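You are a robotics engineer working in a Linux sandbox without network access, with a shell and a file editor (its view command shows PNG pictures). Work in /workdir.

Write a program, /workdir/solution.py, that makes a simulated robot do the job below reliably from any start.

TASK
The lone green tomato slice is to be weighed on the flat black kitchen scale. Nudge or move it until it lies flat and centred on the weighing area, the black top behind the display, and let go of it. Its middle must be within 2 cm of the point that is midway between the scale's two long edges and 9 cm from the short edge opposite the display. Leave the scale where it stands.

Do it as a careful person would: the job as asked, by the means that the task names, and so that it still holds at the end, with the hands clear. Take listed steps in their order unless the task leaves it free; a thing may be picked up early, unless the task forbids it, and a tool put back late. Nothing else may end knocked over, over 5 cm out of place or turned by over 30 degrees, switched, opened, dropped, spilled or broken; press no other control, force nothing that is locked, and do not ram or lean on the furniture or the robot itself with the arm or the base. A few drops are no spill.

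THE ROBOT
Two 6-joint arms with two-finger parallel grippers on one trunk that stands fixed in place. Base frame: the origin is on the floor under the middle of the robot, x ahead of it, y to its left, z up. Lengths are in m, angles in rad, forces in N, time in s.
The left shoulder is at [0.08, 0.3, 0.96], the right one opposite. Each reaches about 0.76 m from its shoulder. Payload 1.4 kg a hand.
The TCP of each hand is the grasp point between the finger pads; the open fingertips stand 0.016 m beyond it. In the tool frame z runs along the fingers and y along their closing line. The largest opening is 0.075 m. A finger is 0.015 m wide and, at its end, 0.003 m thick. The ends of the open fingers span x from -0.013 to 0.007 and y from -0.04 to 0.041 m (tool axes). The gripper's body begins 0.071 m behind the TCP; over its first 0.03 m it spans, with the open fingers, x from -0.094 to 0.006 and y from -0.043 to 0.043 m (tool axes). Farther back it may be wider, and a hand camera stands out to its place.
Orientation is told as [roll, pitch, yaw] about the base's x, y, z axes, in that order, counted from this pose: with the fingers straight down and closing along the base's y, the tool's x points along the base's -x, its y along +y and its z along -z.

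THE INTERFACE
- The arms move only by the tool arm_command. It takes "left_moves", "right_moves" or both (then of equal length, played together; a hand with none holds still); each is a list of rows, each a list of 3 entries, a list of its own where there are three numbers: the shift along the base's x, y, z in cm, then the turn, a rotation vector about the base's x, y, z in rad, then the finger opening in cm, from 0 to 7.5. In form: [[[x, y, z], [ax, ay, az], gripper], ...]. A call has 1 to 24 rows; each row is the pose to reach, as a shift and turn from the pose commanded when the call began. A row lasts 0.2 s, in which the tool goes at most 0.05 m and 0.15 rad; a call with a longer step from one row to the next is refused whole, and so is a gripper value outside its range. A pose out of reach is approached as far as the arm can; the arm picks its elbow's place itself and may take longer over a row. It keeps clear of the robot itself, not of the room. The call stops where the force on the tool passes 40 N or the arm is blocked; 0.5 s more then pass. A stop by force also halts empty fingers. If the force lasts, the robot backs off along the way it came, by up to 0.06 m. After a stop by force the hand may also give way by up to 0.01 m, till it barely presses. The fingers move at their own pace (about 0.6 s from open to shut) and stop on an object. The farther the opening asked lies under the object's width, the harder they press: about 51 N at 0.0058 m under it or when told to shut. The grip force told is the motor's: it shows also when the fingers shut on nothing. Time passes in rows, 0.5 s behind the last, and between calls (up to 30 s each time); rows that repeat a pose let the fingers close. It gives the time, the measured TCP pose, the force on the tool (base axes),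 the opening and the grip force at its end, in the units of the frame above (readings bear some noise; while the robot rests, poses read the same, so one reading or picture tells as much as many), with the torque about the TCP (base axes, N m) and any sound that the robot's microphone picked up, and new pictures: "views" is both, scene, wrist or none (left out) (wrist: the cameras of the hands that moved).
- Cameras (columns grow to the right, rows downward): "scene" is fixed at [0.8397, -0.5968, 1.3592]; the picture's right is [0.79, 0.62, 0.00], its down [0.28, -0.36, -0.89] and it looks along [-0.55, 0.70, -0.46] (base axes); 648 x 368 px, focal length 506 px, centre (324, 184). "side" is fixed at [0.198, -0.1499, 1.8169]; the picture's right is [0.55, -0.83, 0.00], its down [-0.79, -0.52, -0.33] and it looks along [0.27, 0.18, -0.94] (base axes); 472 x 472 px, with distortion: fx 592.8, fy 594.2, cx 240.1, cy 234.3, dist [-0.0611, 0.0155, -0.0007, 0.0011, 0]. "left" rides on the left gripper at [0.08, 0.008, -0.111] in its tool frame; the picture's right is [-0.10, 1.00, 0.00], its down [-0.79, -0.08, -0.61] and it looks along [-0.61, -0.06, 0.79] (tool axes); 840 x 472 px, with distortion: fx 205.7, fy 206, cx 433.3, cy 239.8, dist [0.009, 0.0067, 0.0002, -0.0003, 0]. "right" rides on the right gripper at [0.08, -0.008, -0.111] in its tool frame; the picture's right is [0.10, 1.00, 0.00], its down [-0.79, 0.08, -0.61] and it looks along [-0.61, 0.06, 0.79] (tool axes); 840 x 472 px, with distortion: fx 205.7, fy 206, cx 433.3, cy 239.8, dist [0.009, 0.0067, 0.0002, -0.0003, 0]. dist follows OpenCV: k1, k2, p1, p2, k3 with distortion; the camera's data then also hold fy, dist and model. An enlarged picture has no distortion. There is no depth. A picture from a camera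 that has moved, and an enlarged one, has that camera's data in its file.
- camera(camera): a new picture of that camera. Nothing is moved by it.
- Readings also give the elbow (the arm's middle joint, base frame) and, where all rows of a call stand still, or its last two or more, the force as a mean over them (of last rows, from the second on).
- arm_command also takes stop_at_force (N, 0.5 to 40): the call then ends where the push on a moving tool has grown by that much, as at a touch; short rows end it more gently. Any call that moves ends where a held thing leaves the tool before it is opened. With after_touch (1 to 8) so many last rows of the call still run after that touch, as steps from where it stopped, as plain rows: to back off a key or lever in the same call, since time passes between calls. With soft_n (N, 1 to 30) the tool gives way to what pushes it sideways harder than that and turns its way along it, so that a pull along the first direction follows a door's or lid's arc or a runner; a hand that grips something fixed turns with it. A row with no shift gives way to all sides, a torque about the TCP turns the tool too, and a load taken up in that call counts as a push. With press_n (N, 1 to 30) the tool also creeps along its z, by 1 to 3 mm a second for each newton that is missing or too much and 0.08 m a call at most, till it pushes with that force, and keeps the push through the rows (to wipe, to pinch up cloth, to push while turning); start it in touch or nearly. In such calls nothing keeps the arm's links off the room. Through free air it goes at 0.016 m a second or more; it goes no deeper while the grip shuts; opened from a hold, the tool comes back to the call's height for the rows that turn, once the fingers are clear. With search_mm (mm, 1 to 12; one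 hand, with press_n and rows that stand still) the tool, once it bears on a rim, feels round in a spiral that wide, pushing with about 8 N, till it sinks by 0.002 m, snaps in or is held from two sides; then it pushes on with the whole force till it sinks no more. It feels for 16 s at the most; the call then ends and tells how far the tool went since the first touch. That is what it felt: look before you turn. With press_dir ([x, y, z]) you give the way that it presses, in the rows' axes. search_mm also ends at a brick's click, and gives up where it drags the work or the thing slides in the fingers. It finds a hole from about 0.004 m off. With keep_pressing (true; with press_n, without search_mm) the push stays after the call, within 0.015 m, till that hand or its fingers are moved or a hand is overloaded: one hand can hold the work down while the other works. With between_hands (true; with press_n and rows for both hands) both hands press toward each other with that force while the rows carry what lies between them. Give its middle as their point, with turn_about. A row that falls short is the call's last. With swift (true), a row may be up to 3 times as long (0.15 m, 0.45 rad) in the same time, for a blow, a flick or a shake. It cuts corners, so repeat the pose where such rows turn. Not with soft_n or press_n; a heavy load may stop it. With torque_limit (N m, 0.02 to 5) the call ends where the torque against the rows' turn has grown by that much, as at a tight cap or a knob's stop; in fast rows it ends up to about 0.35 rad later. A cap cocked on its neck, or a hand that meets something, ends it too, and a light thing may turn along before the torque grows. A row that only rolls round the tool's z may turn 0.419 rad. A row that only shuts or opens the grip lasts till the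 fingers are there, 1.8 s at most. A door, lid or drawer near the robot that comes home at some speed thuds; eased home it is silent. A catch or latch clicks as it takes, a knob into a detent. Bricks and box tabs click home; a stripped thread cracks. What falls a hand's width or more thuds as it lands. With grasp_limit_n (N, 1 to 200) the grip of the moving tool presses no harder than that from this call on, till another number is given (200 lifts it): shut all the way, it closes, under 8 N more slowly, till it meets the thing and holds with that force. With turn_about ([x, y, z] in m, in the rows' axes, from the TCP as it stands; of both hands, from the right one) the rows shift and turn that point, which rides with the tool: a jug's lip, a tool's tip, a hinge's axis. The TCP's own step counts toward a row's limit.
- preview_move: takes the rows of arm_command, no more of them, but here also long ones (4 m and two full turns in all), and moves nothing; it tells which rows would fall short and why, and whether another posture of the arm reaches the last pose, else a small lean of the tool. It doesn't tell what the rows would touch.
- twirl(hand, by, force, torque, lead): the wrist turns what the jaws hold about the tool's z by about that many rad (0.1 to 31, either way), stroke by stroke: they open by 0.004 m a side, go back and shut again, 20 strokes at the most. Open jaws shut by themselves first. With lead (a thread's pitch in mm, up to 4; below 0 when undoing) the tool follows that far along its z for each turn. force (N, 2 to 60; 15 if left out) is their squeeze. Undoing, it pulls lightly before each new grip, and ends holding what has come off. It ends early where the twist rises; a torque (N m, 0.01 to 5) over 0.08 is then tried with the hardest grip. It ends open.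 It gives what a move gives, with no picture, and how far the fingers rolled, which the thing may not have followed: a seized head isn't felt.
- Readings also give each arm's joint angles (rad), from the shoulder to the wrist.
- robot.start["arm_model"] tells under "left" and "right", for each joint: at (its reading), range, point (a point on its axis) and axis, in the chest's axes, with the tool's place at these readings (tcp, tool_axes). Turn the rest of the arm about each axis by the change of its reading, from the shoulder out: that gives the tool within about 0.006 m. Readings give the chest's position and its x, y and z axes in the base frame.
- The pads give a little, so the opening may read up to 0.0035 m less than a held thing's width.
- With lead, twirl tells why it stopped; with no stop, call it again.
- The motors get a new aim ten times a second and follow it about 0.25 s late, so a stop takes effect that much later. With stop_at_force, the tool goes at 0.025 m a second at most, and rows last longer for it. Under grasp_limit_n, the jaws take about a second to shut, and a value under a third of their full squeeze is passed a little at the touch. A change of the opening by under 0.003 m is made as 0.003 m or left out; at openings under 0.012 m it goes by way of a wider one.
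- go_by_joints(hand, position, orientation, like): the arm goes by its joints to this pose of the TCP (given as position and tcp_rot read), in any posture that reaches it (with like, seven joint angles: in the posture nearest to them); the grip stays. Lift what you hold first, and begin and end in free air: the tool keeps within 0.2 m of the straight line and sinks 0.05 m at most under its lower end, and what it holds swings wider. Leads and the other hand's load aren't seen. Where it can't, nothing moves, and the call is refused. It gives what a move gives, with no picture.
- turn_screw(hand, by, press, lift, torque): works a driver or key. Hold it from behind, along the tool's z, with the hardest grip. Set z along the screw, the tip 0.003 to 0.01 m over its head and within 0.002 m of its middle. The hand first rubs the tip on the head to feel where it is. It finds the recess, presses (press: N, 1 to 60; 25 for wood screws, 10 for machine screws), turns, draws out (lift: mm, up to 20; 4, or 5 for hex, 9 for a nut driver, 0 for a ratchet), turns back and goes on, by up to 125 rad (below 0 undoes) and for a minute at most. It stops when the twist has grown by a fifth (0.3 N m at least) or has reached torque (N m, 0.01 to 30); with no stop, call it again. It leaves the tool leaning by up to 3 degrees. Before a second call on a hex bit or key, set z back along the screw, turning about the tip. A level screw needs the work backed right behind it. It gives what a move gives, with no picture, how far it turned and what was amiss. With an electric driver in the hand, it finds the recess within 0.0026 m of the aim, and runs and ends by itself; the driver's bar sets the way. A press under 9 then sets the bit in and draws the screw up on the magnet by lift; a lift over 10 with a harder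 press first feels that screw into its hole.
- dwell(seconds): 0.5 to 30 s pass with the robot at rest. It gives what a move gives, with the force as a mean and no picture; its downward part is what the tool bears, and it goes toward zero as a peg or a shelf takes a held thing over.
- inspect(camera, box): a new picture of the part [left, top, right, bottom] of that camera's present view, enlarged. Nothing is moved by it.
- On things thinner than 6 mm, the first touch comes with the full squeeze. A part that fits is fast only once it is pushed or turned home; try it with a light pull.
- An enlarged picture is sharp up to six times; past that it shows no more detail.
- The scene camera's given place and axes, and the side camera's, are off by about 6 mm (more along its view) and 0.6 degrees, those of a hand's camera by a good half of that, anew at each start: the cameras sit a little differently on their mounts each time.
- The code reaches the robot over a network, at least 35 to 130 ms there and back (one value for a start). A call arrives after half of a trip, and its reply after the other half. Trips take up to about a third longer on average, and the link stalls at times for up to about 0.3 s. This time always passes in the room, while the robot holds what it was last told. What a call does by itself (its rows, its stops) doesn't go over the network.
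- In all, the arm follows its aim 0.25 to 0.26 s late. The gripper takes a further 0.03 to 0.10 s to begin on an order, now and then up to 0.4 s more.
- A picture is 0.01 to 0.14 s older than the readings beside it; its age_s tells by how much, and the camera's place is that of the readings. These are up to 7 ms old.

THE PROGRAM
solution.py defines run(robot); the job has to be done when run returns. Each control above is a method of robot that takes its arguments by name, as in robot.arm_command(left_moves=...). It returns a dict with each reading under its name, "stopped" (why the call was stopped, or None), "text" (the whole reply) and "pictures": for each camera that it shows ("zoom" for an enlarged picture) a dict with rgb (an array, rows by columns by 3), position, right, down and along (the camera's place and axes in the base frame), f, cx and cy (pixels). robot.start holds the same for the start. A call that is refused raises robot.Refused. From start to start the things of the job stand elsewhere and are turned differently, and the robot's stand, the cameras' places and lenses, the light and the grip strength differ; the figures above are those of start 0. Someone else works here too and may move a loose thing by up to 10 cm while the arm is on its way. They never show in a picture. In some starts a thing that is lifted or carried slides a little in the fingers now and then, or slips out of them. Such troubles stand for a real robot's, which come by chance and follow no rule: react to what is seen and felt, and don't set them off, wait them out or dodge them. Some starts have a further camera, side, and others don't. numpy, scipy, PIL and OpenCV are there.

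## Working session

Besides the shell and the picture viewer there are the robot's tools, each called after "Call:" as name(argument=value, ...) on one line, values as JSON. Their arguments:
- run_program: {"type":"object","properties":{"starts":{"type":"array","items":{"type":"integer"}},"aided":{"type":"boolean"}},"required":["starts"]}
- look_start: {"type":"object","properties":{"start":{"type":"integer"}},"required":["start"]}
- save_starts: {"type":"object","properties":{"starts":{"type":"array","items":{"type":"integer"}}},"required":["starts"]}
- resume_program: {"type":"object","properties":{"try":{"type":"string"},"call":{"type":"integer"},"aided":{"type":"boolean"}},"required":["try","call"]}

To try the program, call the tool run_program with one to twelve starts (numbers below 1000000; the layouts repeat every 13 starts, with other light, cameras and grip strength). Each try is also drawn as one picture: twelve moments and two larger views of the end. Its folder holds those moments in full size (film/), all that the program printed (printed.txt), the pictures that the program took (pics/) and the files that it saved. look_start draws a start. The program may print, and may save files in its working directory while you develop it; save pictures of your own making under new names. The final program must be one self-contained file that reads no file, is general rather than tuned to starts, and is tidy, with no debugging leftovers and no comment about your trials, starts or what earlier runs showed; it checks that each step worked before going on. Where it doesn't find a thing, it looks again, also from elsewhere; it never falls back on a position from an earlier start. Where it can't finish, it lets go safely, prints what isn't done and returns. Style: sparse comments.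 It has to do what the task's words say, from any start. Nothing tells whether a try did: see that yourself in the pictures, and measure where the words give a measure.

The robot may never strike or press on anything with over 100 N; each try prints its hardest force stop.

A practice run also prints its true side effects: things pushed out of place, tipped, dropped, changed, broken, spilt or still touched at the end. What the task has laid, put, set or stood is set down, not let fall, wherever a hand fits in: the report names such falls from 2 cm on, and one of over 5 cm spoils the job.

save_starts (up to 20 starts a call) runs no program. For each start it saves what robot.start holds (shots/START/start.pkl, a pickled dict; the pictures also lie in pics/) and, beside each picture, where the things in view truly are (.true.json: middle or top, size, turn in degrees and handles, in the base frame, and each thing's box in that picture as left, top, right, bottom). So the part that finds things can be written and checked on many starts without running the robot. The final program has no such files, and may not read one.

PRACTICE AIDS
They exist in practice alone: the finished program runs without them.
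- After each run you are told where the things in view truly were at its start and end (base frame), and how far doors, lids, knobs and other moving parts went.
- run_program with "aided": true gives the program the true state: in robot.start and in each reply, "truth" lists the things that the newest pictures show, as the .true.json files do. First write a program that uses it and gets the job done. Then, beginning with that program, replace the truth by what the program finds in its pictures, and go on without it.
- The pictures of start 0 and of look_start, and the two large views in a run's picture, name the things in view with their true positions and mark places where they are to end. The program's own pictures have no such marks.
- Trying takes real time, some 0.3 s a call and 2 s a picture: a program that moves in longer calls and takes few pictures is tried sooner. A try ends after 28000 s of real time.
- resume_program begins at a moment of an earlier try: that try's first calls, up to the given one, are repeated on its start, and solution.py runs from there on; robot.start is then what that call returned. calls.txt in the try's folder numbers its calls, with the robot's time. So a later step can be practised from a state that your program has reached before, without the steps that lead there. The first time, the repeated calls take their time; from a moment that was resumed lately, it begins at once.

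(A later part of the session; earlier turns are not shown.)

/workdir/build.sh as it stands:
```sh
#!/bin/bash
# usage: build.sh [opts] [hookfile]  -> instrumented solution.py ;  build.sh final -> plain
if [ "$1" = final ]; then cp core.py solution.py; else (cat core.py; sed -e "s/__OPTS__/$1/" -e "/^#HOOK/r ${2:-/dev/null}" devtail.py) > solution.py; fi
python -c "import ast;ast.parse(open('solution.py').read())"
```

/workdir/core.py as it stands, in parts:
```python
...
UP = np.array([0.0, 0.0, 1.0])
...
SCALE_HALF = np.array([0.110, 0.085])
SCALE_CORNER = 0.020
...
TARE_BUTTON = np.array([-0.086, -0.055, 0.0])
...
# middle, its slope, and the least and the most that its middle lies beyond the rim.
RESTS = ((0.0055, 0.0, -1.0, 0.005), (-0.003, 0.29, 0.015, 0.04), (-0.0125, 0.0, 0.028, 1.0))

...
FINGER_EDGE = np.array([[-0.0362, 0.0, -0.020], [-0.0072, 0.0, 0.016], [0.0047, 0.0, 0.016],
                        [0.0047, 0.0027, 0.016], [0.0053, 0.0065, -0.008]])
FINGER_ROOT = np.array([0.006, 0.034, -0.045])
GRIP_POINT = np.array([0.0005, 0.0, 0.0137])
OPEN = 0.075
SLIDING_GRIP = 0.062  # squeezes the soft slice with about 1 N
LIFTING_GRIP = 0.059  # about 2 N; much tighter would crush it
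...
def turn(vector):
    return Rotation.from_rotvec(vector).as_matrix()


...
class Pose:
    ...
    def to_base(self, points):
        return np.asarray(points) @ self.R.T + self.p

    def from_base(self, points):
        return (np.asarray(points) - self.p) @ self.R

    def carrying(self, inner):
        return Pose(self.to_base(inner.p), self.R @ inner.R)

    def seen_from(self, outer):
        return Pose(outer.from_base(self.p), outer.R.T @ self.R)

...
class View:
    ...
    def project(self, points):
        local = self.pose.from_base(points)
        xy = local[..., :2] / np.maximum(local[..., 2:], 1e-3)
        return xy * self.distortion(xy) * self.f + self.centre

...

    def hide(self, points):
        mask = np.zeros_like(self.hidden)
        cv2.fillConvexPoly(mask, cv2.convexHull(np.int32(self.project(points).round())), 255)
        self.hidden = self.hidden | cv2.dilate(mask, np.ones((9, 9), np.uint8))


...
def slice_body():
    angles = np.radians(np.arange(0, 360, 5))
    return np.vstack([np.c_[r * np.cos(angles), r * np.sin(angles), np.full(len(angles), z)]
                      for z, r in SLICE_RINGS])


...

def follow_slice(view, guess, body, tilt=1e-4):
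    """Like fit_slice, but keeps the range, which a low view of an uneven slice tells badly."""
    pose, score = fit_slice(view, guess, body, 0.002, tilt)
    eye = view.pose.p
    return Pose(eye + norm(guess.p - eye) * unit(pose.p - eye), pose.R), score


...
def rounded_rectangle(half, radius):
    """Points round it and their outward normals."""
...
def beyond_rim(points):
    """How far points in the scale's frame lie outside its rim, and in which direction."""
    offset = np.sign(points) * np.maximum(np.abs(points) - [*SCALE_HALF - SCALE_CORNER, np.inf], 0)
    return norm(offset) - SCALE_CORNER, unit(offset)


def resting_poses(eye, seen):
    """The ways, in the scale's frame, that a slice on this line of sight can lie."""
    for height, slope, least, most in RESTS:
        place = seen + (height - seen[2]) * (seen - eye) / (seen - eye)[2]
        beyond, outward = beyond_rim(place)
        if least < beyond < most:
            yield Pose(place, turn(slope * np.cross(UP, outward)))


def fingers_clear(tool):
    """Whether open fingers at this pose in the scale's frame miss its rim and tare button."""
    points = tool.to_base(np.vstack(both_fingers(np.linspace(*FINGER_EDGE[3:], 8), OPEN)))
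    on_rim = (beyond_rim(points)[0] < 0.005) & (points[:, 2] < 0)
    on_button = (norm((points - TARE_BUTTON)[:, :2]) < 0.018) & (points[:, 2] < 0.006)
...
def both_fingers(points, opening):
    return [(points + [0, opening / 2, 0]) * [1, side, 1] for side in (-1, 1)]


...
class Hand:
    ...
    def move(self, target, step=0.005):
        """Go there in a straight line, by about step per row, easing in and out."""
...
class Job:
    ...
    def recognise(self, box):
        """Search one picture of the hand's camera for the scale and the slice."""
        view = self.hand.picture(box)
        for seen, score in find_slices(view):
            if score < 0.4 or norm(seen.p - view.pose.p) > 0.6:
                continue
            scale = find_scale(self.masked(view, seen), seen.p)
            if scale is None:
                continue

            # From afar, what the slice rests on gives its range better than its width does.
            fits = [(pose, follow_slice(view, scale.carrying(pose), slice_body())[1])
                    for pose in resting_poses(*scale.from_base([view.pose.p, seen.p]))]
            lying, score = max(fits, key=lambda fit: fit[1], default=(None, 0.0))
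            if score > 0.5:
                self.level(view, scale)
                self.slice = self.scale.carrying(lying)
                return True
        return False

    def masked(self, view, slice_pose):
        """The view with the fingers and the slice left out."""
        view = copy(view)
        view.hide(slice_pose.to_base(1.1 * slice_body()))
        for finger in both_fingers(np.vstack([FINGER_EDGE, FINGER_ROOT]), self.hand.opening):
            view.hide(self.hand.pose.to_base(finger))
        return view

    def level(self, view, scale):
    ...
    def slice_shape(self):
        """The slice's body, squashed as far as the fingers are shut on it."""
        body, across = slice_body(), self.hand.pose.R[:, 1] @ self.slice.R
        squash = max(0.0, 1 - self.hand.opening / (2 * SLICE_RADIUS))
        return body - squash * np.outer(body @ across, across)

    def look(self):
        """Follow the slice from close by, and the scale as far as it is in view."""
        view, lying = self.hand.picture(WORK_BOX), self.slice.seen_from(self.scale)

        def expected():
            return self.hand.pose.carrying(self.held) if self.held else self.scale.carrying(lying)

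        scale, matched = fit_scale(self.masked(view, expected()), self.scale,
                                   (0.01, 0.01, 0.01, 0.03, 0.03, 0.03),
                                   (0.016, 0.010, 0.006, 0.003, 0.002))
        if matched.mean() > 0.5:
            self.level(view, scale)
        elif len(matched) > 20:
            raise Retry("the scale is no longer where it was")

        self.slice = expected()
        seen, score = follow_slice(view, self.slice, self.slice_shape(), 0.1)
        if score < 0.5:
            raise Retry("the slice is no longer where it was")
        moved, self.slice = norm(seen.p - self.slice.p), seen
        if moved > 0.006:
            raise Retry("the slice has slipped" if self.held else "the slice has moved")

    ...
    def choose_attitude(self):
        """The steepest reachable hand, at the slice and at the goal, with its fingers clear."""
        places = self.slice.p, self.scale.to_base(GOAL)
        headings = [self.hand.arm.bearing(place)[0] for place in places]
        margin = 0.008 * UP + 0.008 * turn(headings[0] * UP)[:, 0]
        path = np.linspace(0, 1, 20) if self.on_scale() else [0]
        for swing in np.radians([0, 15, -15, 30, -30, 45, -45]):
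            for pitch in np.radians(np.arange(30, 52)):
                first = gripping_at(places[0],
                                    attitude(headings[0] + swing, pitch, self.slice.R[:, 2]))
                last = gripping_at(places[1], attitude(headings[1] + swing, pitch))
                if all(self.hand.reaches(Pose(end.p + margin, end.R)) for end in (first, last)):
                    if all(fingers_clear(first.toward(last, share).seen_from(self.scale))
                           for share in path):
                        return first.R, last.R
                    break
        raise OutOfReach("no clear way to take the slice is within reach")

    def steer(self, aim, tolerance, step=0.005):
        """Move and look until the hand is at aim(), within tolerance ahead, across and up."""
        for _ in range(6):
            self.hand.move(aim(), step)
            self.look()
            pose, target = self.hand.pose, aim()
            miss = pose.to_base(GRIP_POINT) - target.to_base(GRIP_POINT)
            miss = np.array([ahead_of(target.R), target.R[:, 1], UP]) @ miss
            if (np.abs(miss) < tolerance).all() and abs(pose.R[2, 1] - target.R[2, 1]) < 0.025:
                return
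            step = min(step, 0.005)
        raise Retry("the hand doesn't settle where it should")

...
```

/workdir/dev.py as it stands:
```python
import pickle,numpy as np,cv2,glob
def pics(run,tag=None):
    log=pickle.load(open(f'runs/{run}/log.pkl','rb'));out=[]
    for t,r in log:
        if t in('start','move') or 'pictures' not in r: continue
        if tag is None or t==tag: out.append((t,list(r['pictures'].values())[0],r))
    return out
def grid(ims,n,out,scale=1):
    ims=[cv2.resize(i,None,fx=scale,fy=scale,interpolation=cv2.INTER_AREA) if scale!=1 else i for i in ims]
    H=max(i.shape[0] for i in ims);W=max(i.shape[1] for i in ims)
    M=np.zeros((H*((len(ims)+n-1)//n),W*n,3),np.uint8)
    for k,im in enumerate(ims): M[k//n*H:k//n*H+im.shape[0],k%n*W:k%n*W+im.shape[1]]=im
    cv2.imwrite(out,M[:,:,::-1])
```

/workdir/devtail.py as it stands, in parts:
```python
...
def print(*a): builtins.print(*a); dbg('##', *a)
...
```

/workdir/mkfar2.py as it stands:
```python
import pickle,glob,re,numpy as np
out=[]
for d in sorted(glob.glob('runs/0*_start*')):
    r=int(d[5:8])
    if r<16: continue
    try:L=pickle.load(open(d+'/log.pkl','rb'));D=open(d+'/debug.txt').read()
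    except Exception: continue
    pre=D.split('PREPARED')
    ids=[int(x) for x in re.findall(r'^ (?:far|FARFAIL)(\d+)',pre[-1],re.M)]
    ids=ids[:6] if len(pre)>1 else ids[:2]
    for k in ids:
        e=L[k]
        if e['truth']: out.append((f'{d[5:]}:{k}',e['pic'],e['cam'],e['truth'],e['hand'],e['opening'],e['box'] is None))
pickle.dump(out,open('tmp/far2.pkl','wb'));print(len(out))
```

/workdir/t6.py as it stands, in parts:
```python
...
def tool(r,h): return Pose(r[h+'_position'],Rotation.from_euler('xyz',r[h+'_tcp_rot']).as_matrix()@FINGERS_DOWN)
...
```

View /workdir/tmp/m1.png

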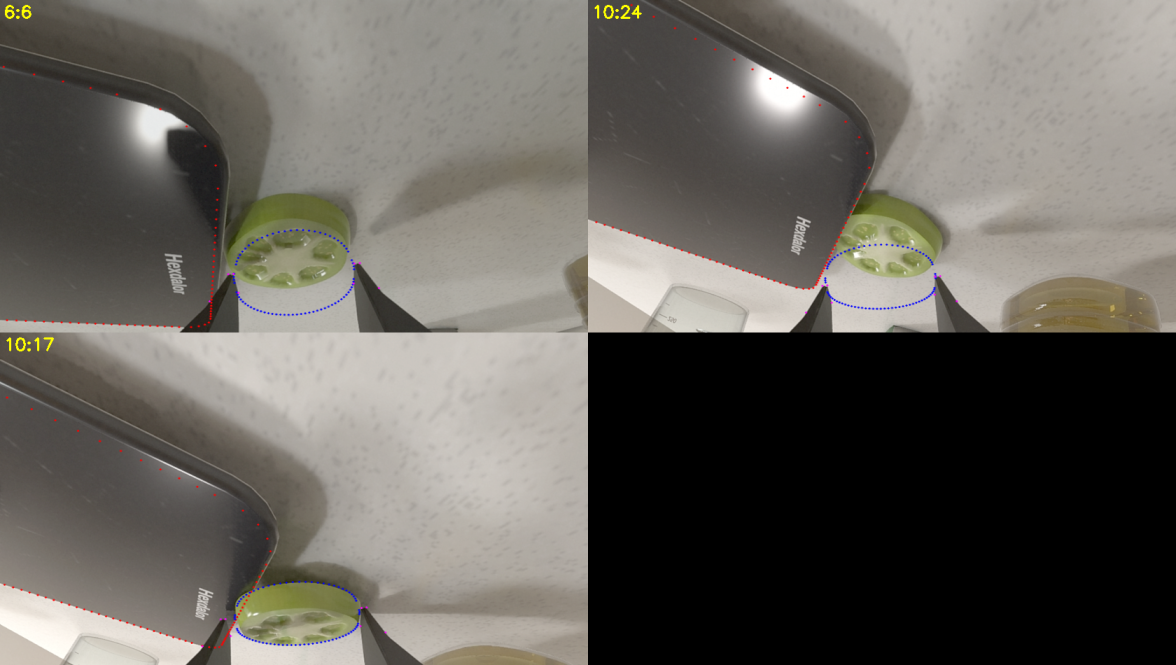

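```bash
cd /workdir && python - <<'E'
s=open('core.py').read()
def rep(old,new):
    global s
    assert s.count(old)==1,(s.count(old),old)
    s=s.replace(old,new)
rep('''    def hide(self, points):
        mask = np.zeros_like(self.hidden)
        cv2.fillConvexPoly(mask, cv2.convexHull(np.int32(self.project(points).round())), 255)
        self.hidden = self.hidden | cv2.dilate(mask, np.ones((9, 9), np.uint8))
''','''    def without(self, *bodies):
        """The same view, less the parts that these convex bodies cover."""
        view, mask = copy(self), np.zeros_like(self.hidden)
        for points in bodies:
            cv2.fillConvexPoly(mask, cv2.convexHull(np.int32(self.project(points).round())), 255)
        view.hidden = self.hidden | cv2.dilate(mask, np.ones((9, 9), np.uint8))
        return view
''')
rep('''        view = copy(view)
        view.hide(slice_pose.to_base(1.1 * slice_body()))
        for finger in both_fingers(np.vstack([FINGER_EDGE, FINGER_ROOT]), self.hand.opening):
            view.hide(self.hand.pose.to_base(finger))
        return view
''','''        fingers = both_fingers(np.vstack([FINGER_EDGE, FINGER_ROOT]), self.hand.opening)
        return view.without(slice_pose.to_base(1.1 * slice_body()), *self.hand.pose.to_base(fingers))
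''')
rep('''def follow_slice(view, guess, body, tilt=1e-4):
    """Like fit_slice, but keeps the range, which a low view of an uneven slice tells badly."""
''','''def follow_slice(view, scale, guess, body, tilt):
    """Like fit_slice, but keeps the range, which a low view of an uneven slice tells badly."""
    if scale.from_base(guess.p)[2] < -0.008:
        view = view.without(scale.to_base(rounded_rectangle(SCALE_HALF, SCALE_CORNER)[0]))
''')
rep('''def resting_poses(eye, seen):
    """The ways, in the scale's frame, that a slice on this line of sight can lie."""
    for height, slope, least, most in RESTS:
        place = seen + (height - seen[2]) * (seen - eye) / (seen - eye)[2]
        beyond, outward = beyond_rim(place)
        if least < beyond < most:
            yield Pose(place, turn(slope * np.cross(UP, outward)))


def fingers_clear(tool):
    """Whether open fingers at this pose in the scale's frame miss its rim and tare button."""
    points = tool.to_base(np.vstack(both_fingers(np.linspace(*FINGER_EDGE[3:], 8), OPEN)))
''','''def resting_pose(view, scale, seen):
    """How a slice seen at this point lies, in the scale's frame; None if no way fits.

    From afar, what the slice rests on gives its range better than its width does.
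    """
    def at_height(point, height):
        eye, point = scale.from_base([view.pose.p, point])
        return eye + (point - eye) * (height - eye[2]) / (point[2] - eye[2])

    best, best_score = None, 0.5
    for height, slope, least, most in RESTS:
        place = at_height(seen, height)
        beyond, outward = beyond_rim(place)
        if least < beyond < most:
            axes = turn(slope * np.cross(UP, outward))
            guess = scale.carrying(Pose(place, axes))
            pose, score = follow_slice(view, scale, guess, slice_body(), 1e-4)
            if score > best_score:
                best, best_score = Pose(at_height(pose.p, height), axes), score
    return best


def hand_clear(tool):
    """Whether the open hand at this pose in the scale's frame misses it and its tare button."""
    fingers = both_fingers(np.linspace(*FINGER_EDGE[3:], 8), OPEN)
    points = tool.to_base(np.vstack([*fingers, CAMERA_UNDERSIDE]))
''')
rep('''OPEN = 0.075
''','''CAMERA_UNDERSIDE = np.array([0.095, 0.0, -0.099])
OPEN = 0.075
''')
rep('''            if scale is None:
                continue

            # From afar, what the slice rests on gives its range better than its width does.
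            fits = [(pose, follow_slice(view, scale.carrying(pose), slice_body())[1])
                    for pose in resting_poses(*scale.from_base([view.pose.p, seen.p]))]
            lying, score = max(fits, key=lambda fit: fit[1], default=(None, 0.0))
            if score > 0.5:
''','''            lying = scale and resting_pose(view, scale, seen.p)
            if lying:
''')
rep("follow_slice(view, self.slice, self.slice_shape(), 0.1)","follow_slice(view, self.scale, self.slice, self.slice_shape(), 0.1)")
rep("fingers_clear(first","hand_clear(first")
rep('"""The steepest reachable hand, at the slice and at the goal, with its fingers clear."""','"""Tool axes at the slice and at the goal: the steepest that are in reach and clear."""')
rep('''        for _ in range(6):
            self.hand.move(aim(), step)''','''        for leeway in np.linspace(1.0, 1.5, 6):
            self.hand.move(aim(), step)''')
rep('''            if (np.abs(miss) < tolerance).all() and abs(pose.R[2, 1] - target.R[2, 1]) < 0.025:
''','''            roll = pose.R[2, 1] - target.R[2, 1]
            if max(*np.abs(miss) / tolerance, abs(roll) / 0.025) < leeway:
''')
rep("(-0.0125, 0.0, 0.028, 1.0))","(-0.0125, 0.0, 0.022, 1.0))")
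open('core.py','w').write(s)
E
python mkfar2.py; python t26.py; ./build.sh "$(cat cases.txt)" hook2.py
```

```text
137
137 135 rms 1.9581569701185546 min score [56.  61.8 88. ]
021_start10:10 False None [137.2  18.4  -3. ] 17 [] [1.0]
021_start6:9 False None [142.8   7.1 -13. ] 0 [] [0.97]
```

Call:
run_program(starts=[6,10,1], aided=true)

```text
start 6: the program ran to its end; ended at 128 s after 57 calls; force stops 0; side effects: none; picture: runs/023_start6/film.png
truly, at the start (base frame, m): green tomato slice middle [0.5, 0.035, 0.933], turned 169.0 degrees; kitchen scale pan top [0.51, -0.028, 0.928], turned -45.0 degrees; kitchen scale tare button middle [0.475, -0.14, 0.929], slid to -0.0 (shut 0.0, open 0.002); kitchen scale middle [0.497, -0.04, 0.919], turned -45.0 degrees; measuring jug middle [0.709, -0.252, 0.982], turned -15.0 degrees; sunflower oil bottle middle [0.707, 0.255, 1.046], turned -45.0 degrees; cupboard door middle [0.559, -0.165, 0.515], turned to 0.0 degrees (shut 0.0, open 94.0); lid middle [0.707, 0.255, 1.177], turned -45.0 degrees
truly, at the end (base frame, m): green tomato slice middle [0.588, 0.067, 0.915], turned 178.0 degrees; kitchen scale pan top [0.51, -0.028, 0.928], turned -45.0 degrees; kitchen scale tare button middle [0.475, -0.14, 0.929], slid to -0.0 (shut 0.0, open 0.002); kitchen scale middle [0.497, -0.041, 0.919], turned -45.0 degrees; sunflower oil bottle middle [0.707, 0.255, 1.046], turned -45.0 degrees; lid middle [0.707, 0.255, 1.177], turned -45.0 degrees; measuring jug middle [0.709, -0.252, 0.982], turned -15.0 degrees; lid middle [0.841, 0.106, 1.141], turned -35.0 degrees; buttermilk carton middle [0.841, 0.106, 1.026], turned -35.0 degrees
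truly, parts that move: kitchen scale tare button slides from 0 (shut) to 2 (open) mm: -0 at the start, -0 to -0 on the way, -0 at the end; cupboard door turns from 0 (shut) to 94 (open) degrees: 0 at the start, 0 to 0 on the way, 0 at the end
Trying again: no clear way to take the slice is within reach.
Trying again: no clear way to take the slice is within reach.
Trying again: no clear way to take the slice is within reach.
Trying again: no clear way to take the slice is within reach.
Trying again: no clear way to take the slice is within reach.
Trying again: no clear way to take the slice is within reach.
Not done: the slice wasn't seen lying centred on the weighing area.

start 10: the program ran to its end; ended at 86 s after 58 calls; force stops 0; side effects: none; picture: runs/023_start10/film.png
truly, at the start (base frame, m): green tomato slice middle [0.531, 0.069, 0.933], turned -146.0 degrees; kitchen scale pan top [0.52, 0.029, 0.928], turned -45.0 degrees; kitchen scale tare button middle [0.485, -0.083, 0.929], slid to -0.0 (shut 0.0, open 0.002); kitchen scale middle [0.507, 0.016, 0.919], turned -45.0 degrees; sunflower oil bottle middle [0.672, 0.219, 1.046], turned -45.0 degrees; measuring jug middle [0.719, -0.195, 0.982], turned -15.0 degrees; cupboard door middle [0.524, -0.2, 0.515], turned to 0.0 degrees (shut 0.0, open 94.0); lid middle [0.672, 0.219, 1.177], turned -45.0 degrees
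truly, at the end (base frame, m): green tomato slice middle [0.596, 0.12, 0.915], turned -140.0 degrees; kitchen scale pan top [0.519, 0.028, 0.928], turned -45.0 degrees; kitchen scale tare button middle [0.484, -0.084, 0.929], slid to -0.0 (shut 0.0, open 0.002); kitchen scale middle [0.507, 0.016, 0.919], turned -45.0 degrees; sunflower oil bottle middle [0.684, 0.228, 1.046], turned -36.0 degrees; lid middle [0.684, 0.228, 1.177], turned -36.0 degrees; measuring jug middle [0.719, -0.195, 0.982], turned -15.0 degrees; cupboard door middle [0.524, -0.2, 0.515], turned to 0.0 degrees (shut 0.0, open 94.0); lid middle [0.806, 0.071, 1.141], turned -35.0 degrees; buttermilk carton middle [0.806, 0.071, 1.026], turned -35.0 degrees
truly, parts that move: kitchen scale tare button slides from 0 (shut) to 2 (open) mm: -0 at the start, -0 to -0 on the way, -0 at the end; cupboard door turns from 0 (shut) to 94 (open) degrees: 0 at the start, 0 to 0 on the way, 0 at the end
Trying again: the slice is no longer where it was.
Trying again: no clear way to take the slice is within reach.
Trying again: no clear way to take the slice is within reach.
Trying again: no clear way to take the slice is within reach.
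Trying again: no clear way to take the slice is within reach.
Trying again: no clear way to take the slice is within reach.
Not done: the slice wasn't seen lying centred on the weighing area.

start 1: the program ran to its end; ended at 94 s after 63 calls; force stops 0; side effects: none; picture: runs/023_start1/film.png
truly, at the start (base frame, m): green tomato slice middle [0.552, -0.119, 0.935], turned 2.0 degrees; kitchen scale pan top [0.573, -0.035, 0.928], turned -45.0 degrees; kitchen scale tare button middle [0.538, -0.148, 0.929], slid to -0.0 (shut 0.0, open 0.002); sunflower oil bottle middle [0.672, 0.148, 1.046], turned -45.0 degrees; kitchen scale middle [0.56, -0.048, 0.919], turned -45.0 degrees; cupboard door middle [0.524, -0.271, 0.515], turned to 0.0 degrees (shut 0.0, open 94.0); lid middle [0.672, 0.148, 1.177], turned -45.0 degrees
truly, at the end (base frame, m): green tomato slice middle [0.572, -0.035, 0.933], turned 9.0 degrees; kitchen scale pan top [0.573, -0.035, 0.928], turned -45.0 degrees; kitchen scale tare button middle [0.538, -0.148, 0.929], slid to -0.0 (shut 0.0, open 0.002); kitchen scale middle [0.56, -0.048, 0.919], turned -45.0 degrees; sunflower oil bottle middle [0.672, 0.148, 1.046], turned -45.0 degrees; lid middle [0.672, 0.148, 1.177], turned -45.0 degrees; measuring jug middle [0.771, -0.26, 0.982], turned -15.0 degrees; lid middle [0.806, 0.0, 1.141], turned -35.0 degrees; buttermilk carton middle [0.806, 0.0, 1.026], turned -35.0 degrees
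truly, parts that move: kitchen scale tare button slides from 0 (shut) to 2 (open) mm: -0 at the start, -0 to 0.1 on the way, -0 at the end; cupboard door turns from 0 (shut) to 94 (open) degrees: 0 at the start, 0 to 0 on the way, 0 at the end
Done: the slice lies 0.1 cm from the middle of the weighing area.
```

```bash
cd /workdir && python - <<'E'
import pickle,numpy as np
from core import *
np.set_printoptions(linewidth=200,suppress=True,precision=1)
L=pickle.load(open('runs/023_start1/log.pkl','rb'))
print([t for t in L[2]['truth'] if 'tare' in t['name']])
for i,e in enumerate(L):
    if 'fit_scale' not in e: continue
    S=Pose(*e['fit_scale']);H=Pose(*e['hand']).seen_from(S)
    if H.p[2]>0.04: continue
    f=H.to_base(np.array([x[3] for x in both_fingers(FINGER_EDGE,e['opening'])]))
    print(i,'cam',(H.to_base(CAMERA_UNDERSIDE)-TARE_BUTTON)*1e3,'tips',(f[0]-TARE_BUTTON)*1e3,(f[1]-TARE_BUTTON)*1e3,'slice',S.from_base(e['fit_slice'])*1e3)
E
grep -n -E 'PREP|prep' runs/023_start1/debug.txt
```

```text
[{'name': 'kitchen scale tare button', 'centre': [0.538, -0.148, 0.929], 'handles': [[0.538, -0.148, 0.931]], 'moves': 'slides', 'axis': [0.0, 0.0, -1.0], 'now': -0.0, 'shut_open': [0.0, 0.002]}]
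3 cam [-108.2   73.4   73.6] tips [  0.6 -19.7  23.7] [33.7 53.6 23.8] slice [-52.9 -46.1   5.2]
4 cam [-99.2  69.3  52.4] tips [  9.5 -23.8   2.2] [42.6 49.5  2.4] slice [-52.6 -46.    5.7]
5 cam [-98.8  68.6  51.6] tips [ 12.5 -19.2   2.3] [40.5 42.4  2. ] slice [-52.4 -45.3   5.9]
6 cam [-41.4  15.9  41.8] tips [ 68.3 -77.   -1.2] [ 99.2 -16.7   0.8] slice [   4.6 -104.1    3.9]
7 cam [-38.8  11.2  40.1] tips [ 71.2 -82.2  -1.2] [102.3 -22.    1. ] slice [   7.4 -109.4    4.1]
8 cam [-38.5  10.3  40.3] tips [ 71.5 -82.9  -1.3] [102.5 -22.6   1. ] slice [   7.7 -110.2    4.1]
9 cam [-38.5   8.6  39.8] tips [ 71.2 -85.4  -0.8] [102.5 -25.3   1. ] slice [   7.6 -112.8    4.4]
10 cam [-41.6   8.1  41.7] tips [ 67.2 -86.3  -0.5] [ 98.7 -26.3   1. ] slice [   3.7 -113.8    4.4]
11 cam [-41.1   7.   40.9] tips [ 68.4 -86.8  -0.6] [ 99.5 -26.7   0.7] slice [   4.7 -114.2    4.3]
15 cam [-51.6   0.2  44.5] tips [ 58.1 -93.1  -2.9] [ 95.4 -24.7  17.1] slice [   4.1 -117.8   -2.9]
16 cam [-52.8   5.6  48.3] tips [ 57.3 -86.8  -0.1] [ 94.4 -18.6  20.8] slice [   4.  -117.8   -3. ]
17 cam [-41.6  -1.2  31.7] tips [ 68.8 -95.  -13.2] [105.9 -26.6   7.1] slice [   4.  -117.9   -3. ]
18 cam [-41.5  -1.6  28. ] tips [ 69.  -95.1 -17.3] [106.  -26.6   2.9] slice [   3.9 -118.    -3.1]
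19 cam [-42.6  -0.8  28.3] tips [ 71.1 -87.2 -16.9] [101.  -32.   -0.4] slice [   3.7 -117.7   -4.4]
20 cam [-43.5   1.1  49.1] tips [ 70.  -85.    2.9] [100.  -29.7  19.1] slice [   2.6 -115.4   15.2]
21 cam [-38.9  95.4  55.1] tips [85.9 22.6 15.7] [105.2  84.6  15.8] slice [13.9 -2.9 20. ]
22 cam [-34.7  98.6  38.7] tips [91.1 26.3  1.8] [110.1  88.3   1.8] slice [19.   1.2  6. ]
25:prep the hand doesn't settle where it should
29:=========== PREPARED 20 -128
```

```bash
cd /workdir && ./build.sh "" && awk 'length>100{print FILENAME": "FNR": "length}' core.py
```

```text
core.py: 636: 101
```

Call:
run_program(starts=[26,27,29,30,31,32,33,34,35,36,37,38], aided=true)

```text
start 26: the program ran to its end; ended at 38 s after 25 calls; force stops 0; side effects: none; picture: runs/024_start26/film.png
truly, at the start (base frame, m): green tomato slice middle [0.566, -0.001, 0.933], turned 173.0 degrees; kitchen scale pan top [0.579, -0.03, 0.928], turned -45.0 degrees; kitchen scale tare button middle [0.544, -0.143, 0.929], slid to -0.0 (shut 0.0, open 0.002); sunflower oil bottle middle [0.636, 0.255, 1.046], turned -45.0 degrees; kitchen scale middle [0.566, -0.043, 0.919], turned -45.0 degrees; lid middle [0.636, 0.255, 1.177], turned -45.0 degrees; measuring jug middle [0.779, -0.256, 0.982], turned -15.0 degrees; cupboard door middle [0.489, -0.165, 0.515], turned to 0.0 degrees (shut 0.0, open 94.0); buttermilk carton middle [0.771, 0.106, 1.026], turned -35.0 degrees
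truly, at the end (base frame, m): green tomato slice middle [0.58, -0.027, 0.933], turned 173.0 degrees; kitchen scale pan top [0.579, -0.03, 0.928], turned -45.0 degrees; kitchen scale tare button middle [0.544, -0.143, 0.929], slid to -0.0 (shut 0.0, open 0.002); kitchen scale middle [0.566, -0.043, 0.919], turned -45.0 degrees; sunflower oil bottle middle [0.636, 0.255, 1.046], turned -45.0 degrees; lid middle [0.636, 0.255, 1.177], turned -45.0 degrees; lid middle [0.771, 0.106, 1.141], turned -35.0 degrees; buttermilk carton middle [0.771, 0.106, 1.026], turned -35.0 degrees; measuring jug middle [0.779, -0.256, 0.982], turned -15.0 degrees; cupboard door middle [0.489, -0.165, 0.515], turned to 0.0 degrees (shut 0.0, open 94.0)
truly, parts that move: kitchen scale tare button slides from 0 (shut) to 2 (open) mm: -0 at the start, -0 to -0 on the way, -0 at the end; cupboard door turns from 0 (shut) to 94 (open) degrees: 0 at the start, 0 to 0 on the way, 0 at the end
Done: the slice lies 0.3 cm from the middle of the weighing area.

start 27: the program ran to its end; ended at 43 s after 30 calls; force stops 0; side effects: none; picture: runs/024_start27/film.png
truly, at the start (base frame, m): green tomato slice middle [0.552, -0.119, 0.935], turned 2.0 degrees; kitchen scale pan top [0.573, -0.035, 0.928], turned -45.0 degrees; kitchen scale tare button middle [0.538, -0.148, 0.929], slid to -0.0 (shut 0.0, open 0.002); sunflower oil bottle middle [0.672, 0.148, 1.046], turned -45.0 degrees; kitchen scale middle [0.56, -0.048, 0.919], turned -45.0 degrees; cupboard door middle [0.524, -0.271, 0.515], turned to 0.0 degrees (shut 0.0, open 94.0); lid middle [0.672, 0.148, 1.177], turned -45.0 degrees
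truly, at the end (base frame, m): green tomato slice middle [0.569, -0.036, 0.933], turned 9.0 degrees; kitchen scale pan top [0.573, -0.035, 0.928], turned -45.0 degrees; kitchen scale tare button middle [0.538, -0.148, 0.929], slid to -0.0 (shut 0.0, open 0.002); kitchen scale middle [0.56, -0.048, 0.919], turned -45.0 degrees; sunflower oil bottle middle [0.672, 0.148, 1.046], turned -45.0 degrees; lid middle [0.672, 0.148, 1.177], turned -45.0 degrees; measuring jug middle [0.771, -0.26, 0.982], turned -15.0 degrees; lid middle [0.806, 0.0, 1.141], turned -35.0 degrees; buttermilk carton middle [0.806, 0.0, 1.026], turned -35.0 degrees
truly, parts that move: kitchen scale tare button slides from 0 (shut) to 2 (open) mm: -0 at the start, -0 to -0 on the way, -0 at the end; cupboard door turns from 0 (shut) to 94 (open) degrees: 0 at the start, 0 to 0 on the way, 0 at the end
Done: the slice lies 0.4 cm from the middle of the weighing area.

start 29: the program ran to its end; ended at 37 s after 23 calls; force stops 0; side effects: none; picture: runs/024_start29/film.png
truly, at the start (base frame, m): green tomato slice middle [0.565, -0.105, 0.933], turned 87.0 degrees; kitchen scale pan top [0.545, -0.067, 0.928], turned -45.0 degrees; kitchen scale tare button middle [0.511, -0.18, 0.929], slid to -0.0 (shut 0.0, open 0.002); kitchen scale middle [0.532, -0.08, 0.919], turned -45.0 degrees; sunflower oil bottle middle [0.707, 0.113, 1.046], turned -45.0 degrees; measuring jug middle [0.745, -0.292, 0.982], turned -15.0 degrees; cupboard door middle [0.559, -0.306, 0.515], turned to 0.0 degrees (shut 0.0, open 94.0)
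truly, at the end (base frame, m): green tomato slice middle [0.546, -0.064, 0.933], turned 92.0 degrees; kitchen scale pan top [0.545, -0.067, 0.928], turned -45.0 degrees; kitchen scale tare button middle [0.511, -0.18, 0.929], slid to -0.0 (shut 0.0, open 0.002); kitchen scale middle [0.532, -0.08, 0.919], turned -45.0 degrees; sunflower oil bottle middle [0.707, 0.113, 1.046], turned -45.0 degrees; measuring jug middle [0.745, -0.292, 0.982], turned -15.0 degrees; lid middle [0.707, 0.113, 1.177], turned -45.0 degrees
truly, parts that move: kitchen scale tare button slides from 0 (shut) to 2 (open) mm: -0 at the start, -0 to -0 on the way, -0 at the end; cupboard door turns from 0 (shut) to 94 (open) degrees: 0 at the start, 0 to 0 on the way, 0 at the end
Done: the slice lies 0.3 cm from the middle of the weighing area.

start 30: the program ran to its end; ended at 40 s after 27 calls; force stops 0; side effects: none; picture: runs/024_start30/film.png
truly, at the start (base frame, m): green tomato slice middle [0.556, -0.116, 0.933], turned -73.0 degrees; kitchen scale pan top [0.5, -0.108, 0.928], turned -45.0 degrees; kitchen scale tare button middle [0.465, -0.221, 0.929], slid to -0.0 (shut 0.0, open 0.002); kitchen scale middle [0.487, -0.121, 0.919], turned -45.0 degrees; sunflower oil bottle middle [0.672, 0.148, 1.046], turned -45.0 degrees; measuring jug middle [0.699, -0.333, 0.982], turned -15.0 degrees; cupboard door middle [0.524, -0.271, 0.515], turned to 0.0 degrees (shut 0.0, open 94.0); lid middle [0.672, 0.148, 1.177], turned -45.0 degrees
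truly, at the end (base frame, m): green tomato slice middle [0.5, -0.107, 0.933], turned -72.0 degrees; kitchen scale pan top [0.5, -0.108, 0.928], turned -45.0 degrees; kitchen scale tare button middle [0.465, -0.221, 0.929], slid to -0.0 (shut 0.0, open 0.002); kitchen scale middle [0.487, -0.121, 0.919], turned -45.0 degrees; sunflower oil bottle middle [0.672, 0.148, 1.046], turned -45.0 degrees; measuring jug middle [0.699, -0.333, 0.982], turned -15.0 degrees; lid middle [0.672, 0.148, 1.177], turned -45.0 degrees
truly, parts that move: kitchen scale tare button slides from 0 (shut) to 2 (open) mm: -0 at the start, -0 to -0 on the way, -0 at the end; cupboard door turns from 0 (shut) to 94 (open) degrees: 0 at the start, 0 to 0 on the way, 0 at the end
Done: the slice lies 0.0 cm from the middle of the weighing area.

start 31: the program ran to its end; ended at 41 s after 29 calls; force stops 0; side effects: none; picture: runs/024_start31/film.png
truly, at the start (base frame, m): green tomato slice middle [0.58, 0.021, 0.933], turned 1.0 degrees; kitchen scale pan top [0.535, 0.014, 0.928], turned -45.0 degrees; kitchen scale tare button middle [0.5, -0.098, 0.929], slid to -0.0 (shut 0.0, open 0.002); kitchen scale middle [0.522, 0.001, 0.919], turned -45.0 degrees; measuring jug middle [0.735, -0.211, 0.982], turned -15.0 degrees; sunflower oil bottle middle [0.707, 0.184, 1.046], turned -45.0 degrees; cupboard door middle [0.559, -0.236, 0.515], turned to 0.0 degrees (shut 0.0, open 94.0); lid middle [0.707, 0.184, 1.177], turned -45.0 degrees
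truly, at the end (base frame, m): green tomato slice middle [0.54, 0.013, 0.933], turned -2.0 degrees; kitchen scale pan top [0.535, 0.014, 0.928], turned -45.0 degrees; kitchen scale tare button middle [0.5, -0.098, 0.929], slid to -0.0 (shut 0.0, open 0.002); kitchen scale middle [0.522, 0.001, 0.919], turned -45.0 degrees; sunflower oil bottle middle [0.707, 0.184, 1.046], turned -45.0 degrees; measuring jug middle [0.735, -0.211, 0.982], turned -15.0 degrees; lid middle [0.707, 0.184, 1.177], turned -45.0 degrees; cupboard door middle [0.559, -0.236, 0.515], turned to 0.0 degrees (shut 0.0, open 94.0)
truly, parts that move: kitchen scale tare button slides from 0 (shut) to 2 (open) mm: -0 at the start, -0 to -0 on the way, -0 at the end; cupboard door turns from 0 (shut) to 94 (open) degrees: 0 at the start, 0 to 0 on the way, 0 at the end
Done: the slice lies 0.5 cm from the middle of the weighing area.

start 32: the program ran to its end; ended at 41 s after 25 calls; force stops 0; side effects: none; picture: runs/024_start32/film.png
truly, at the start (base frame, m): green tomato slice middle [0.5, 0.035, 0.933], turned 169.0 degrees; kitchen scale pan top [0.51, -0.028, 0.928], turned -45.0 degrees; kitchen scale tare button middle [0.475, -0.14, 0.929], slid to -0.0 (shut 0.0, open 0.002); kitchen scale middle [0.497, -0.04, 0.919], turned -45.0 degrees; measuring jug middle [0.709, -0.252, 0.982], turned -15.0 degrees; sunflower oil bottle middle [0.707, 0.255, 1.046], turned -45.0 degrees; cupboard door middle [0.559, -0.165, 0.515], turned to 0.0 degrees (shut 0.0, open 94.0); lid middle [0.707, 0.255, 1.177], turned -45.0 degrees
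truly, at the end (base frame, m): green tomato slice middle [0.514, -0.025, 0.933], turned 165.0 degrees; kitchen scale pan top [0.51, -0.028, 0.928], turned -45.0 degrees; kitchen scale tare button middle [0.475, -0.14, 0.929], slid to -0.0 (shut 0.0, open 0.002); kitchen scale middle [0.497, -0.04, 0.919], turned -45.0 degrees; measuring jug middle [0.709, -0.252, 0.982], turned -15.0 degrees; sunflower oil bottle middle [0.707, 0.255, 1.046], turned -45.0 degrees; lid middle [0.707, 0.255, 1.177], turned -45.0 degrees; cupboard door middle [0.559, -0.165, 0.515], turned to 0.0 degrees (shut 0.0, open 94.0)
truly, parts that move: kitchen scale tare button slides from 0 (shut) to 2 (open) mm: -0 at the start, -0 to -0 on the way, -0 at the end; cupboard door turns from 0 (shut) to 94 (open) degrees: 0 at the start, 0 to 0 on the way, 0 at the end
Done: the slice lies 0.4 cm from the middle of the weighing area.

start 33: the program ran to its end; ended at 41 s after 27 calls; force stops 0; side effects: none; picture: runs/024_start33/film.png
truly, at the start (base frame, m): green tomato slice middle [0.609, -0.073, 0.933], turned -65.0 degrees; kitchen scale pan top [0.643, -0.095, 0.928], turned -45.0 degrees; kitchen scale tare button middle [0.609, -0.207, 0.929], slid to -0.0 (shut 0.0, open 0.002); sunflower oil bottle middle [0.636, 0.255, 1.046], turned -45.0 degrees; kitchen scale middle [0.631, -0.107, 0.919], turned -45.0 degrees; lid middle [0.636, 0.255, 1.177], turned -45.0 degrees; cupboard door middle [0.489, -0.165, 0.515], turned to 0.0 degrees (shut 0.0, open 94.0); buttermilk carton middle [0.771, 0.106, 1.026], turned -35.0 degrees
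truly, at the end (base frame, m): green tomato slice middle [0.643, -0.095, 0.933], turned -68.0 degrees; kitchen scale pan top [0.643, -0.095, 0.928], turned -45.0 degrees; kitchen scale tare button middle [0.609, -0.207, 0.929], slid to -0.0 (shut 0.0, open 0.002); kitchen scale middle [0.631, -0.107, 0.919], turned -45.0 degrees; sunflower oil bottle middle [0.636, 0.255, 1.046], turned -45.0 degrees; lid middle [0.636, 0.255, 1.177], turned -45.0 degrees; lid middle [0.771, 0.106, 1.141], turned -35.0 degrees; buttermilk carton middle [0.771, 0.106, 1.026], turned -35.0 degrees; measuring jug middle [0.843, -0.319, 0.982], turned -15.0 degrees
truly, parts that move: kitchen scale tare button slides from 0 (shut) to 2 (open) mm: -0 at the start, -0 to -0 on the way, -0 at the end; cupboard door turns from 0 (shut) to 94 (open) degrees: 0 at the start, 0 to 0 on the way, 0 at the end
Done: the slice lies 0.2 cm from the middle of the weighing area.

start 34: the program ran to its end; ended at 40 s after 27 calls; force stops 0; side effects: none; picture: runs/024_start34/film.png
truly, at the start (base frame, m): green tomato slice middle [0.626, -0.104, 0.933], turned 133.0 degrees; kitchen scale pan top [0.607, -0.058, 0.928], turned -45.0 degrees; kitchen scale tare button middle [0.572, -0.17, 0.929], slid to -0.0 (shut 0.0, open 0.002); sunflower oil bottle middle [0.636, 0.255, 1.046], turned -45.0 degrees; kitchen scale middle [0.594, -0.071, 0.919], turned -45.0 degrees; lid middle [0.636, 0.255, 1.177], turned -45.0 degrees; cupboard door middle [0.489, -0.165, 0.515], turned to 0.0 degrees (shut 0.0, open 94.0); measuring jug middle [0.806, -0.282, 0.982], turned -15.0 degrees; buttermilk carton middle [0.771, 0.106, 1.026], turned -35.0 degrees
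truly, at the end (base frame, m): green tomato slice middle [0.604, -0.063, 0.933], turned 136.0 degrees; kitchen scale pan top [0.607, -0.058, 0.928], turned -45.0 degrees; kitchen scale tare button middle [0.572, -0.17, 0.929], slid to -0.0 (shut 0.0, open 0.002); kitchen scale middle [0.594, -0.071, 0.919], turned -45.0 degrees; sunflower oil bottle middle [0.636, 0.255, 1.046], turned -45.0 degrees; lid middle [0.636, 0.255, 1.177], turned -45.0 degrees; measuring jug middle [0.806, -0.282, 0.982], turned -15.0 degrees; lid middle [0.771, 0.106, 1.141], turned -35.0 degrees; buttermilk carton middle [0.771, 0.106, 1.026], turned -35.0 degrees
truly, parts that move: kitchen scale tare button slides from 0 (shut) to 2 (open) mm: -0 at the start, -0 to -0 on the way, -0 at the end; cupboard door turns from 0 (shut) to 94 (open) degrees: 0 at the start, 0 to 0 on the way, 0 at the end
Done: the slice lies 0.6 cm from the middle of the weighing area.

start 35: the program ran to its end; ended at 37 s after 25 calls; force stops 0; side effects: none; picture: runs/024_start35/film.png
truly, at the start (base frame, m): green tomato slice middle [0.646, -0.061, 0.933], turned -159.0 degrees; kitchen scale pan top [0.623, -0.074, 0.928], turned -45.0 degrees; kitchen scale tare button middle [0.588, -0.187, 0.929], slid to -0.0 (shut 0.0, open 0.002); sunflower oil bottle middle [0.636, 0.255, 1.046], turned -45.0 degrees; kitchen scale middle [0.61, -0.087, 0.919], turned -45.0 degrees; lid middle [0.636, 0.255, 1.177], turned -45.0 degrees; cupboard door middle [0.489, -0.165, 0.515], turned to 0.0 degrees (shut 0.0, open 94.0); measuring jug middle [0.822, -0.299, 0.982], turned -15.0 degrees; buttermilk carton middle [0.771, 0.106, 1.026], turned -35.0 degrees
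truly, at the end (base frame, m): green tomato slice middle [0.625, -0.071, 0.933], turned -159.0 degrees; kitchen scale pan top [0.623, -0.074, 0.928], turned -45.0 degrees; kitchen scale tare button middle [0.588, -0.187, 0.929], slid to -0.0 (shut 0.0, open 0.002); kitchen scale middle [0.61, -0.087, 0.919], turned -45.0 degrees; sunflower oil bottle middle [0.636, 0.255, 1.046], turned -45.0 degrees; lid middle [0.636, 0.255, 1.177], turned -45.0 degrees; lid middle [0.771, 0.106, 1.141], turned -35.0 degrees; measuring jug middle [0.822, -0.299, 0.982], turned -15.0 degrees; buttermilk carton middle [0.771, 0.106, 1.026], turned -35.0 degrees
truly, parts that move: kitchen scale tare button slides from 0 (shut) to 2 (open) mm: -0 at the start, -0 to -0 on the way, -0 at the end; cupboard door turns from 0 (shut) to 94 (open) degrees: 0 at the start, 0 to 0 on the way, 0 at the end
Done: the slice lies 0.3 cm from the middle of the weighing area.

start 36: the program ran to its end; ended at 39 s after 23 calls; force stops 0; side effects: none; picture: runs/024_start36/film.png
truly, at the start (base frame, m): green tomato slice middle [0.531, 0.069, 0.933], turned -146.0 degrees; kitchen scale pan top [0.52, 0.029, 0.928], turned -45.0 degrees; kitchen scale tare button middle [0.485, -0.083, 0.929], slid to -0.0 (shut 0.0, open 0.002); kitchen scale middle [0.507, 0.016, 0.919], turned -45.0 degrees; sunflower oil bottle middle [0.672, 0.219, 1.046], turned -45.0 degrees; measuring jug middle [0.719, -0.195, 0.982], turned -15.0 degrees; cupboard door middle [0.524, -0.2, 0.515], turned to 0.0 degrees (shut 0.0, open 94.0); lid middle [0.672, 0.219, 1.177], turned -45.0 degrees
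truly, at the end (base frame, m): green tomato slice middle [0.523, 0.03, 0.933], turned -148.0 degrees; kitchen scale pan top [0.52, 0.029, 0.928], turned -45.0 degrees; kitchen scale tare button middle [0.485, -0.083, 0.929], slid to -0.0 (shut 0.0, open 0.002); kitchen scale middle [0.507, 0.016, 0.919], turned -45.0 degrees; sunflower oil bottle middle [0.672, 0.219, 1.046], turned -45.0 degrees; lid middle [0.672, 0.219, 1.177], turned -45.0 degrees; measuring jug middle [0.719, -0.195, 0.982], turned -15.0 degrees; cupboard door middle [0.524, -0.2, 0.515], turned to 0.0 degrees (shut 0.0, open 94.0)
truly, parts that move: kitchen scale tare button slides from 0 (shut) to 2 (open) mm: -0 at the start, -0 to -0 on the way, -0 at the end; cupboard door turns from 0 (shut) to 94 (open) degrees: 0 at the start, 0 to 0 on the way, 0 at the end
Done: the slice lies 0.3 cm from the middle of the weighing area.

start 37: the program ran to its end; ended at 38 s after 23 calls; force stops 0; side effects: none; picture: runs/024_start37/film.png
truly, at the start (base frame, m): green tomato slice middle [0.472, -0.129, 0.933], turned -97.0 degrees; kitchen scale pan top [0.511, -0.097, 0.928], turned -45.0 degrees; kitchen scale tare button middle [0.477, -0.209, 0.929], slid to -0.0 (shut 0.0, open 0.002); kitchen scale middle [0.499, -0.11, 0.919], turned -45.0 degrees; measuring jug middle [0.71, -0.322, 0.982], turned -15.0 degrees; sunflower oil bottle middle [0.707, 0.184, 1.046], turned -45.0 degrees; cupboard door middle [0.559, -0.236, 0.515], turned to 0.0 degrees (shut 0.0, open 94.0); lid middle [0.707, 0.184, 1.177], turned -45.0 degrees
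truly, at the end (base frame, m): green tomato slice middle [0.514, -0.098, 0.933], turned -96.0 degrees; kitchen scale pan top [0.511, -0.097, 0.928], turned -45.0 degrees; kitchen scale tare button middle [0.477, -0.209, 0.929], slid to -0.0 (shut 0.0, open 0.002); kitchen scale middle [0.499, -0.11, 0.919], turned -45.0 degrees; sunflower oil bottle middle [0.707, 0.184, 1.046], turned -45.0 degrees; measuring jug middle [0.71, -0.322, 0.982], turned -15.0 degrees; lid middle [0.707, 0.184, 1.177], turned -45.0 degrees
truly, parts that move: kitchen scale tare button slides from 0 (shut) to 2 (open) mm: -0 at the start, -0 to -0 on the way, -0 at the end; cupboard door turns from 0 (shut) to 94 (open) degrees: 0 at the start, 0 to 0 on the way, 0 at the end
Done: the slice lies 0.3 cm from the middle of the weighing area.

start 38: the program ran to its end; ended at 41 s after 27 calls; force stops 0; side effects: none; picture: runs/024_start38/film.png
truly, at the start (base frame, m): green tomato slice middle [0.492, 0.005, 0.933], turned 156.0 degrees; kitchen scale pan top [0.554, -0.005, 0.928], turned -45.0 degrees; kitchen scale tare button middle [0.519, -0.117, 0.929], slid to -0.0 (shut 0.0, open 0.002); sunflower oil bottle middle [0.636, 0.255, 1.046], turned -45.0 degrees; kitchen scale middle [0.541, -0.018, 0.919], turned -45.0 degrees; measuring jug middle [0.753, -0.229, 0.982], turned -15.0 degrees; lid middle [0.636, 0.255, 1.177], turned -45.0 degrees; cupboard door middle [0.489, -0.165, 0.515], turned to 0.0 degrees (shut 0.0, open 94.0); buttermilk carton middle [0.771, 0.106, 1.026], turned -35.0 degrees
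truly, at the end (base frame, m): green tomato slice middle [0.552, -0.005, 0.933], turned 162.0 degrees; kitchen scale pan top [0.554, -0.005, 0.928], turned -45.0 degrees; kitchen scale tare button middle [0.519, -0.117, 0.929], slid to -0.0 (shut 0.0, open 0.002); kitchen scale middle [0.541, -0.018, 0.919], turned -45.0 degrees; sunflower oil bottle middle [0.636, 0.255, 1.046], turned -45.0 degrees; lid middle [0.636, 0.255, 1.177], turned -45.0 degrees; measuring jug middle [0.753, -0.229, 0.982], turned -15.0 degrees; lid middle [0.771, 0.106, 1.141], turned -35.0 degrees; buttermilk carton middle [0.771, 0.106, 1.026], turned -35.0 degrees; cupboard door middle [0.489, -0.165, 0.515], turned to 0.0 degrees (shut 0.0, open 94.0)
truly, parts that move: kitchen scale tare button slides from 0 (shut) to 2 (open) mm: -0 at the start, -0 to -0 on the way, -0 at the end; cupboard door turns from 0 (shut) to 94 (open) degrees: 0 at the start, 0 to 0 on the way, 0 at the end
Done: the slice lies 0.3 cm from the middle of the weighing area.
```

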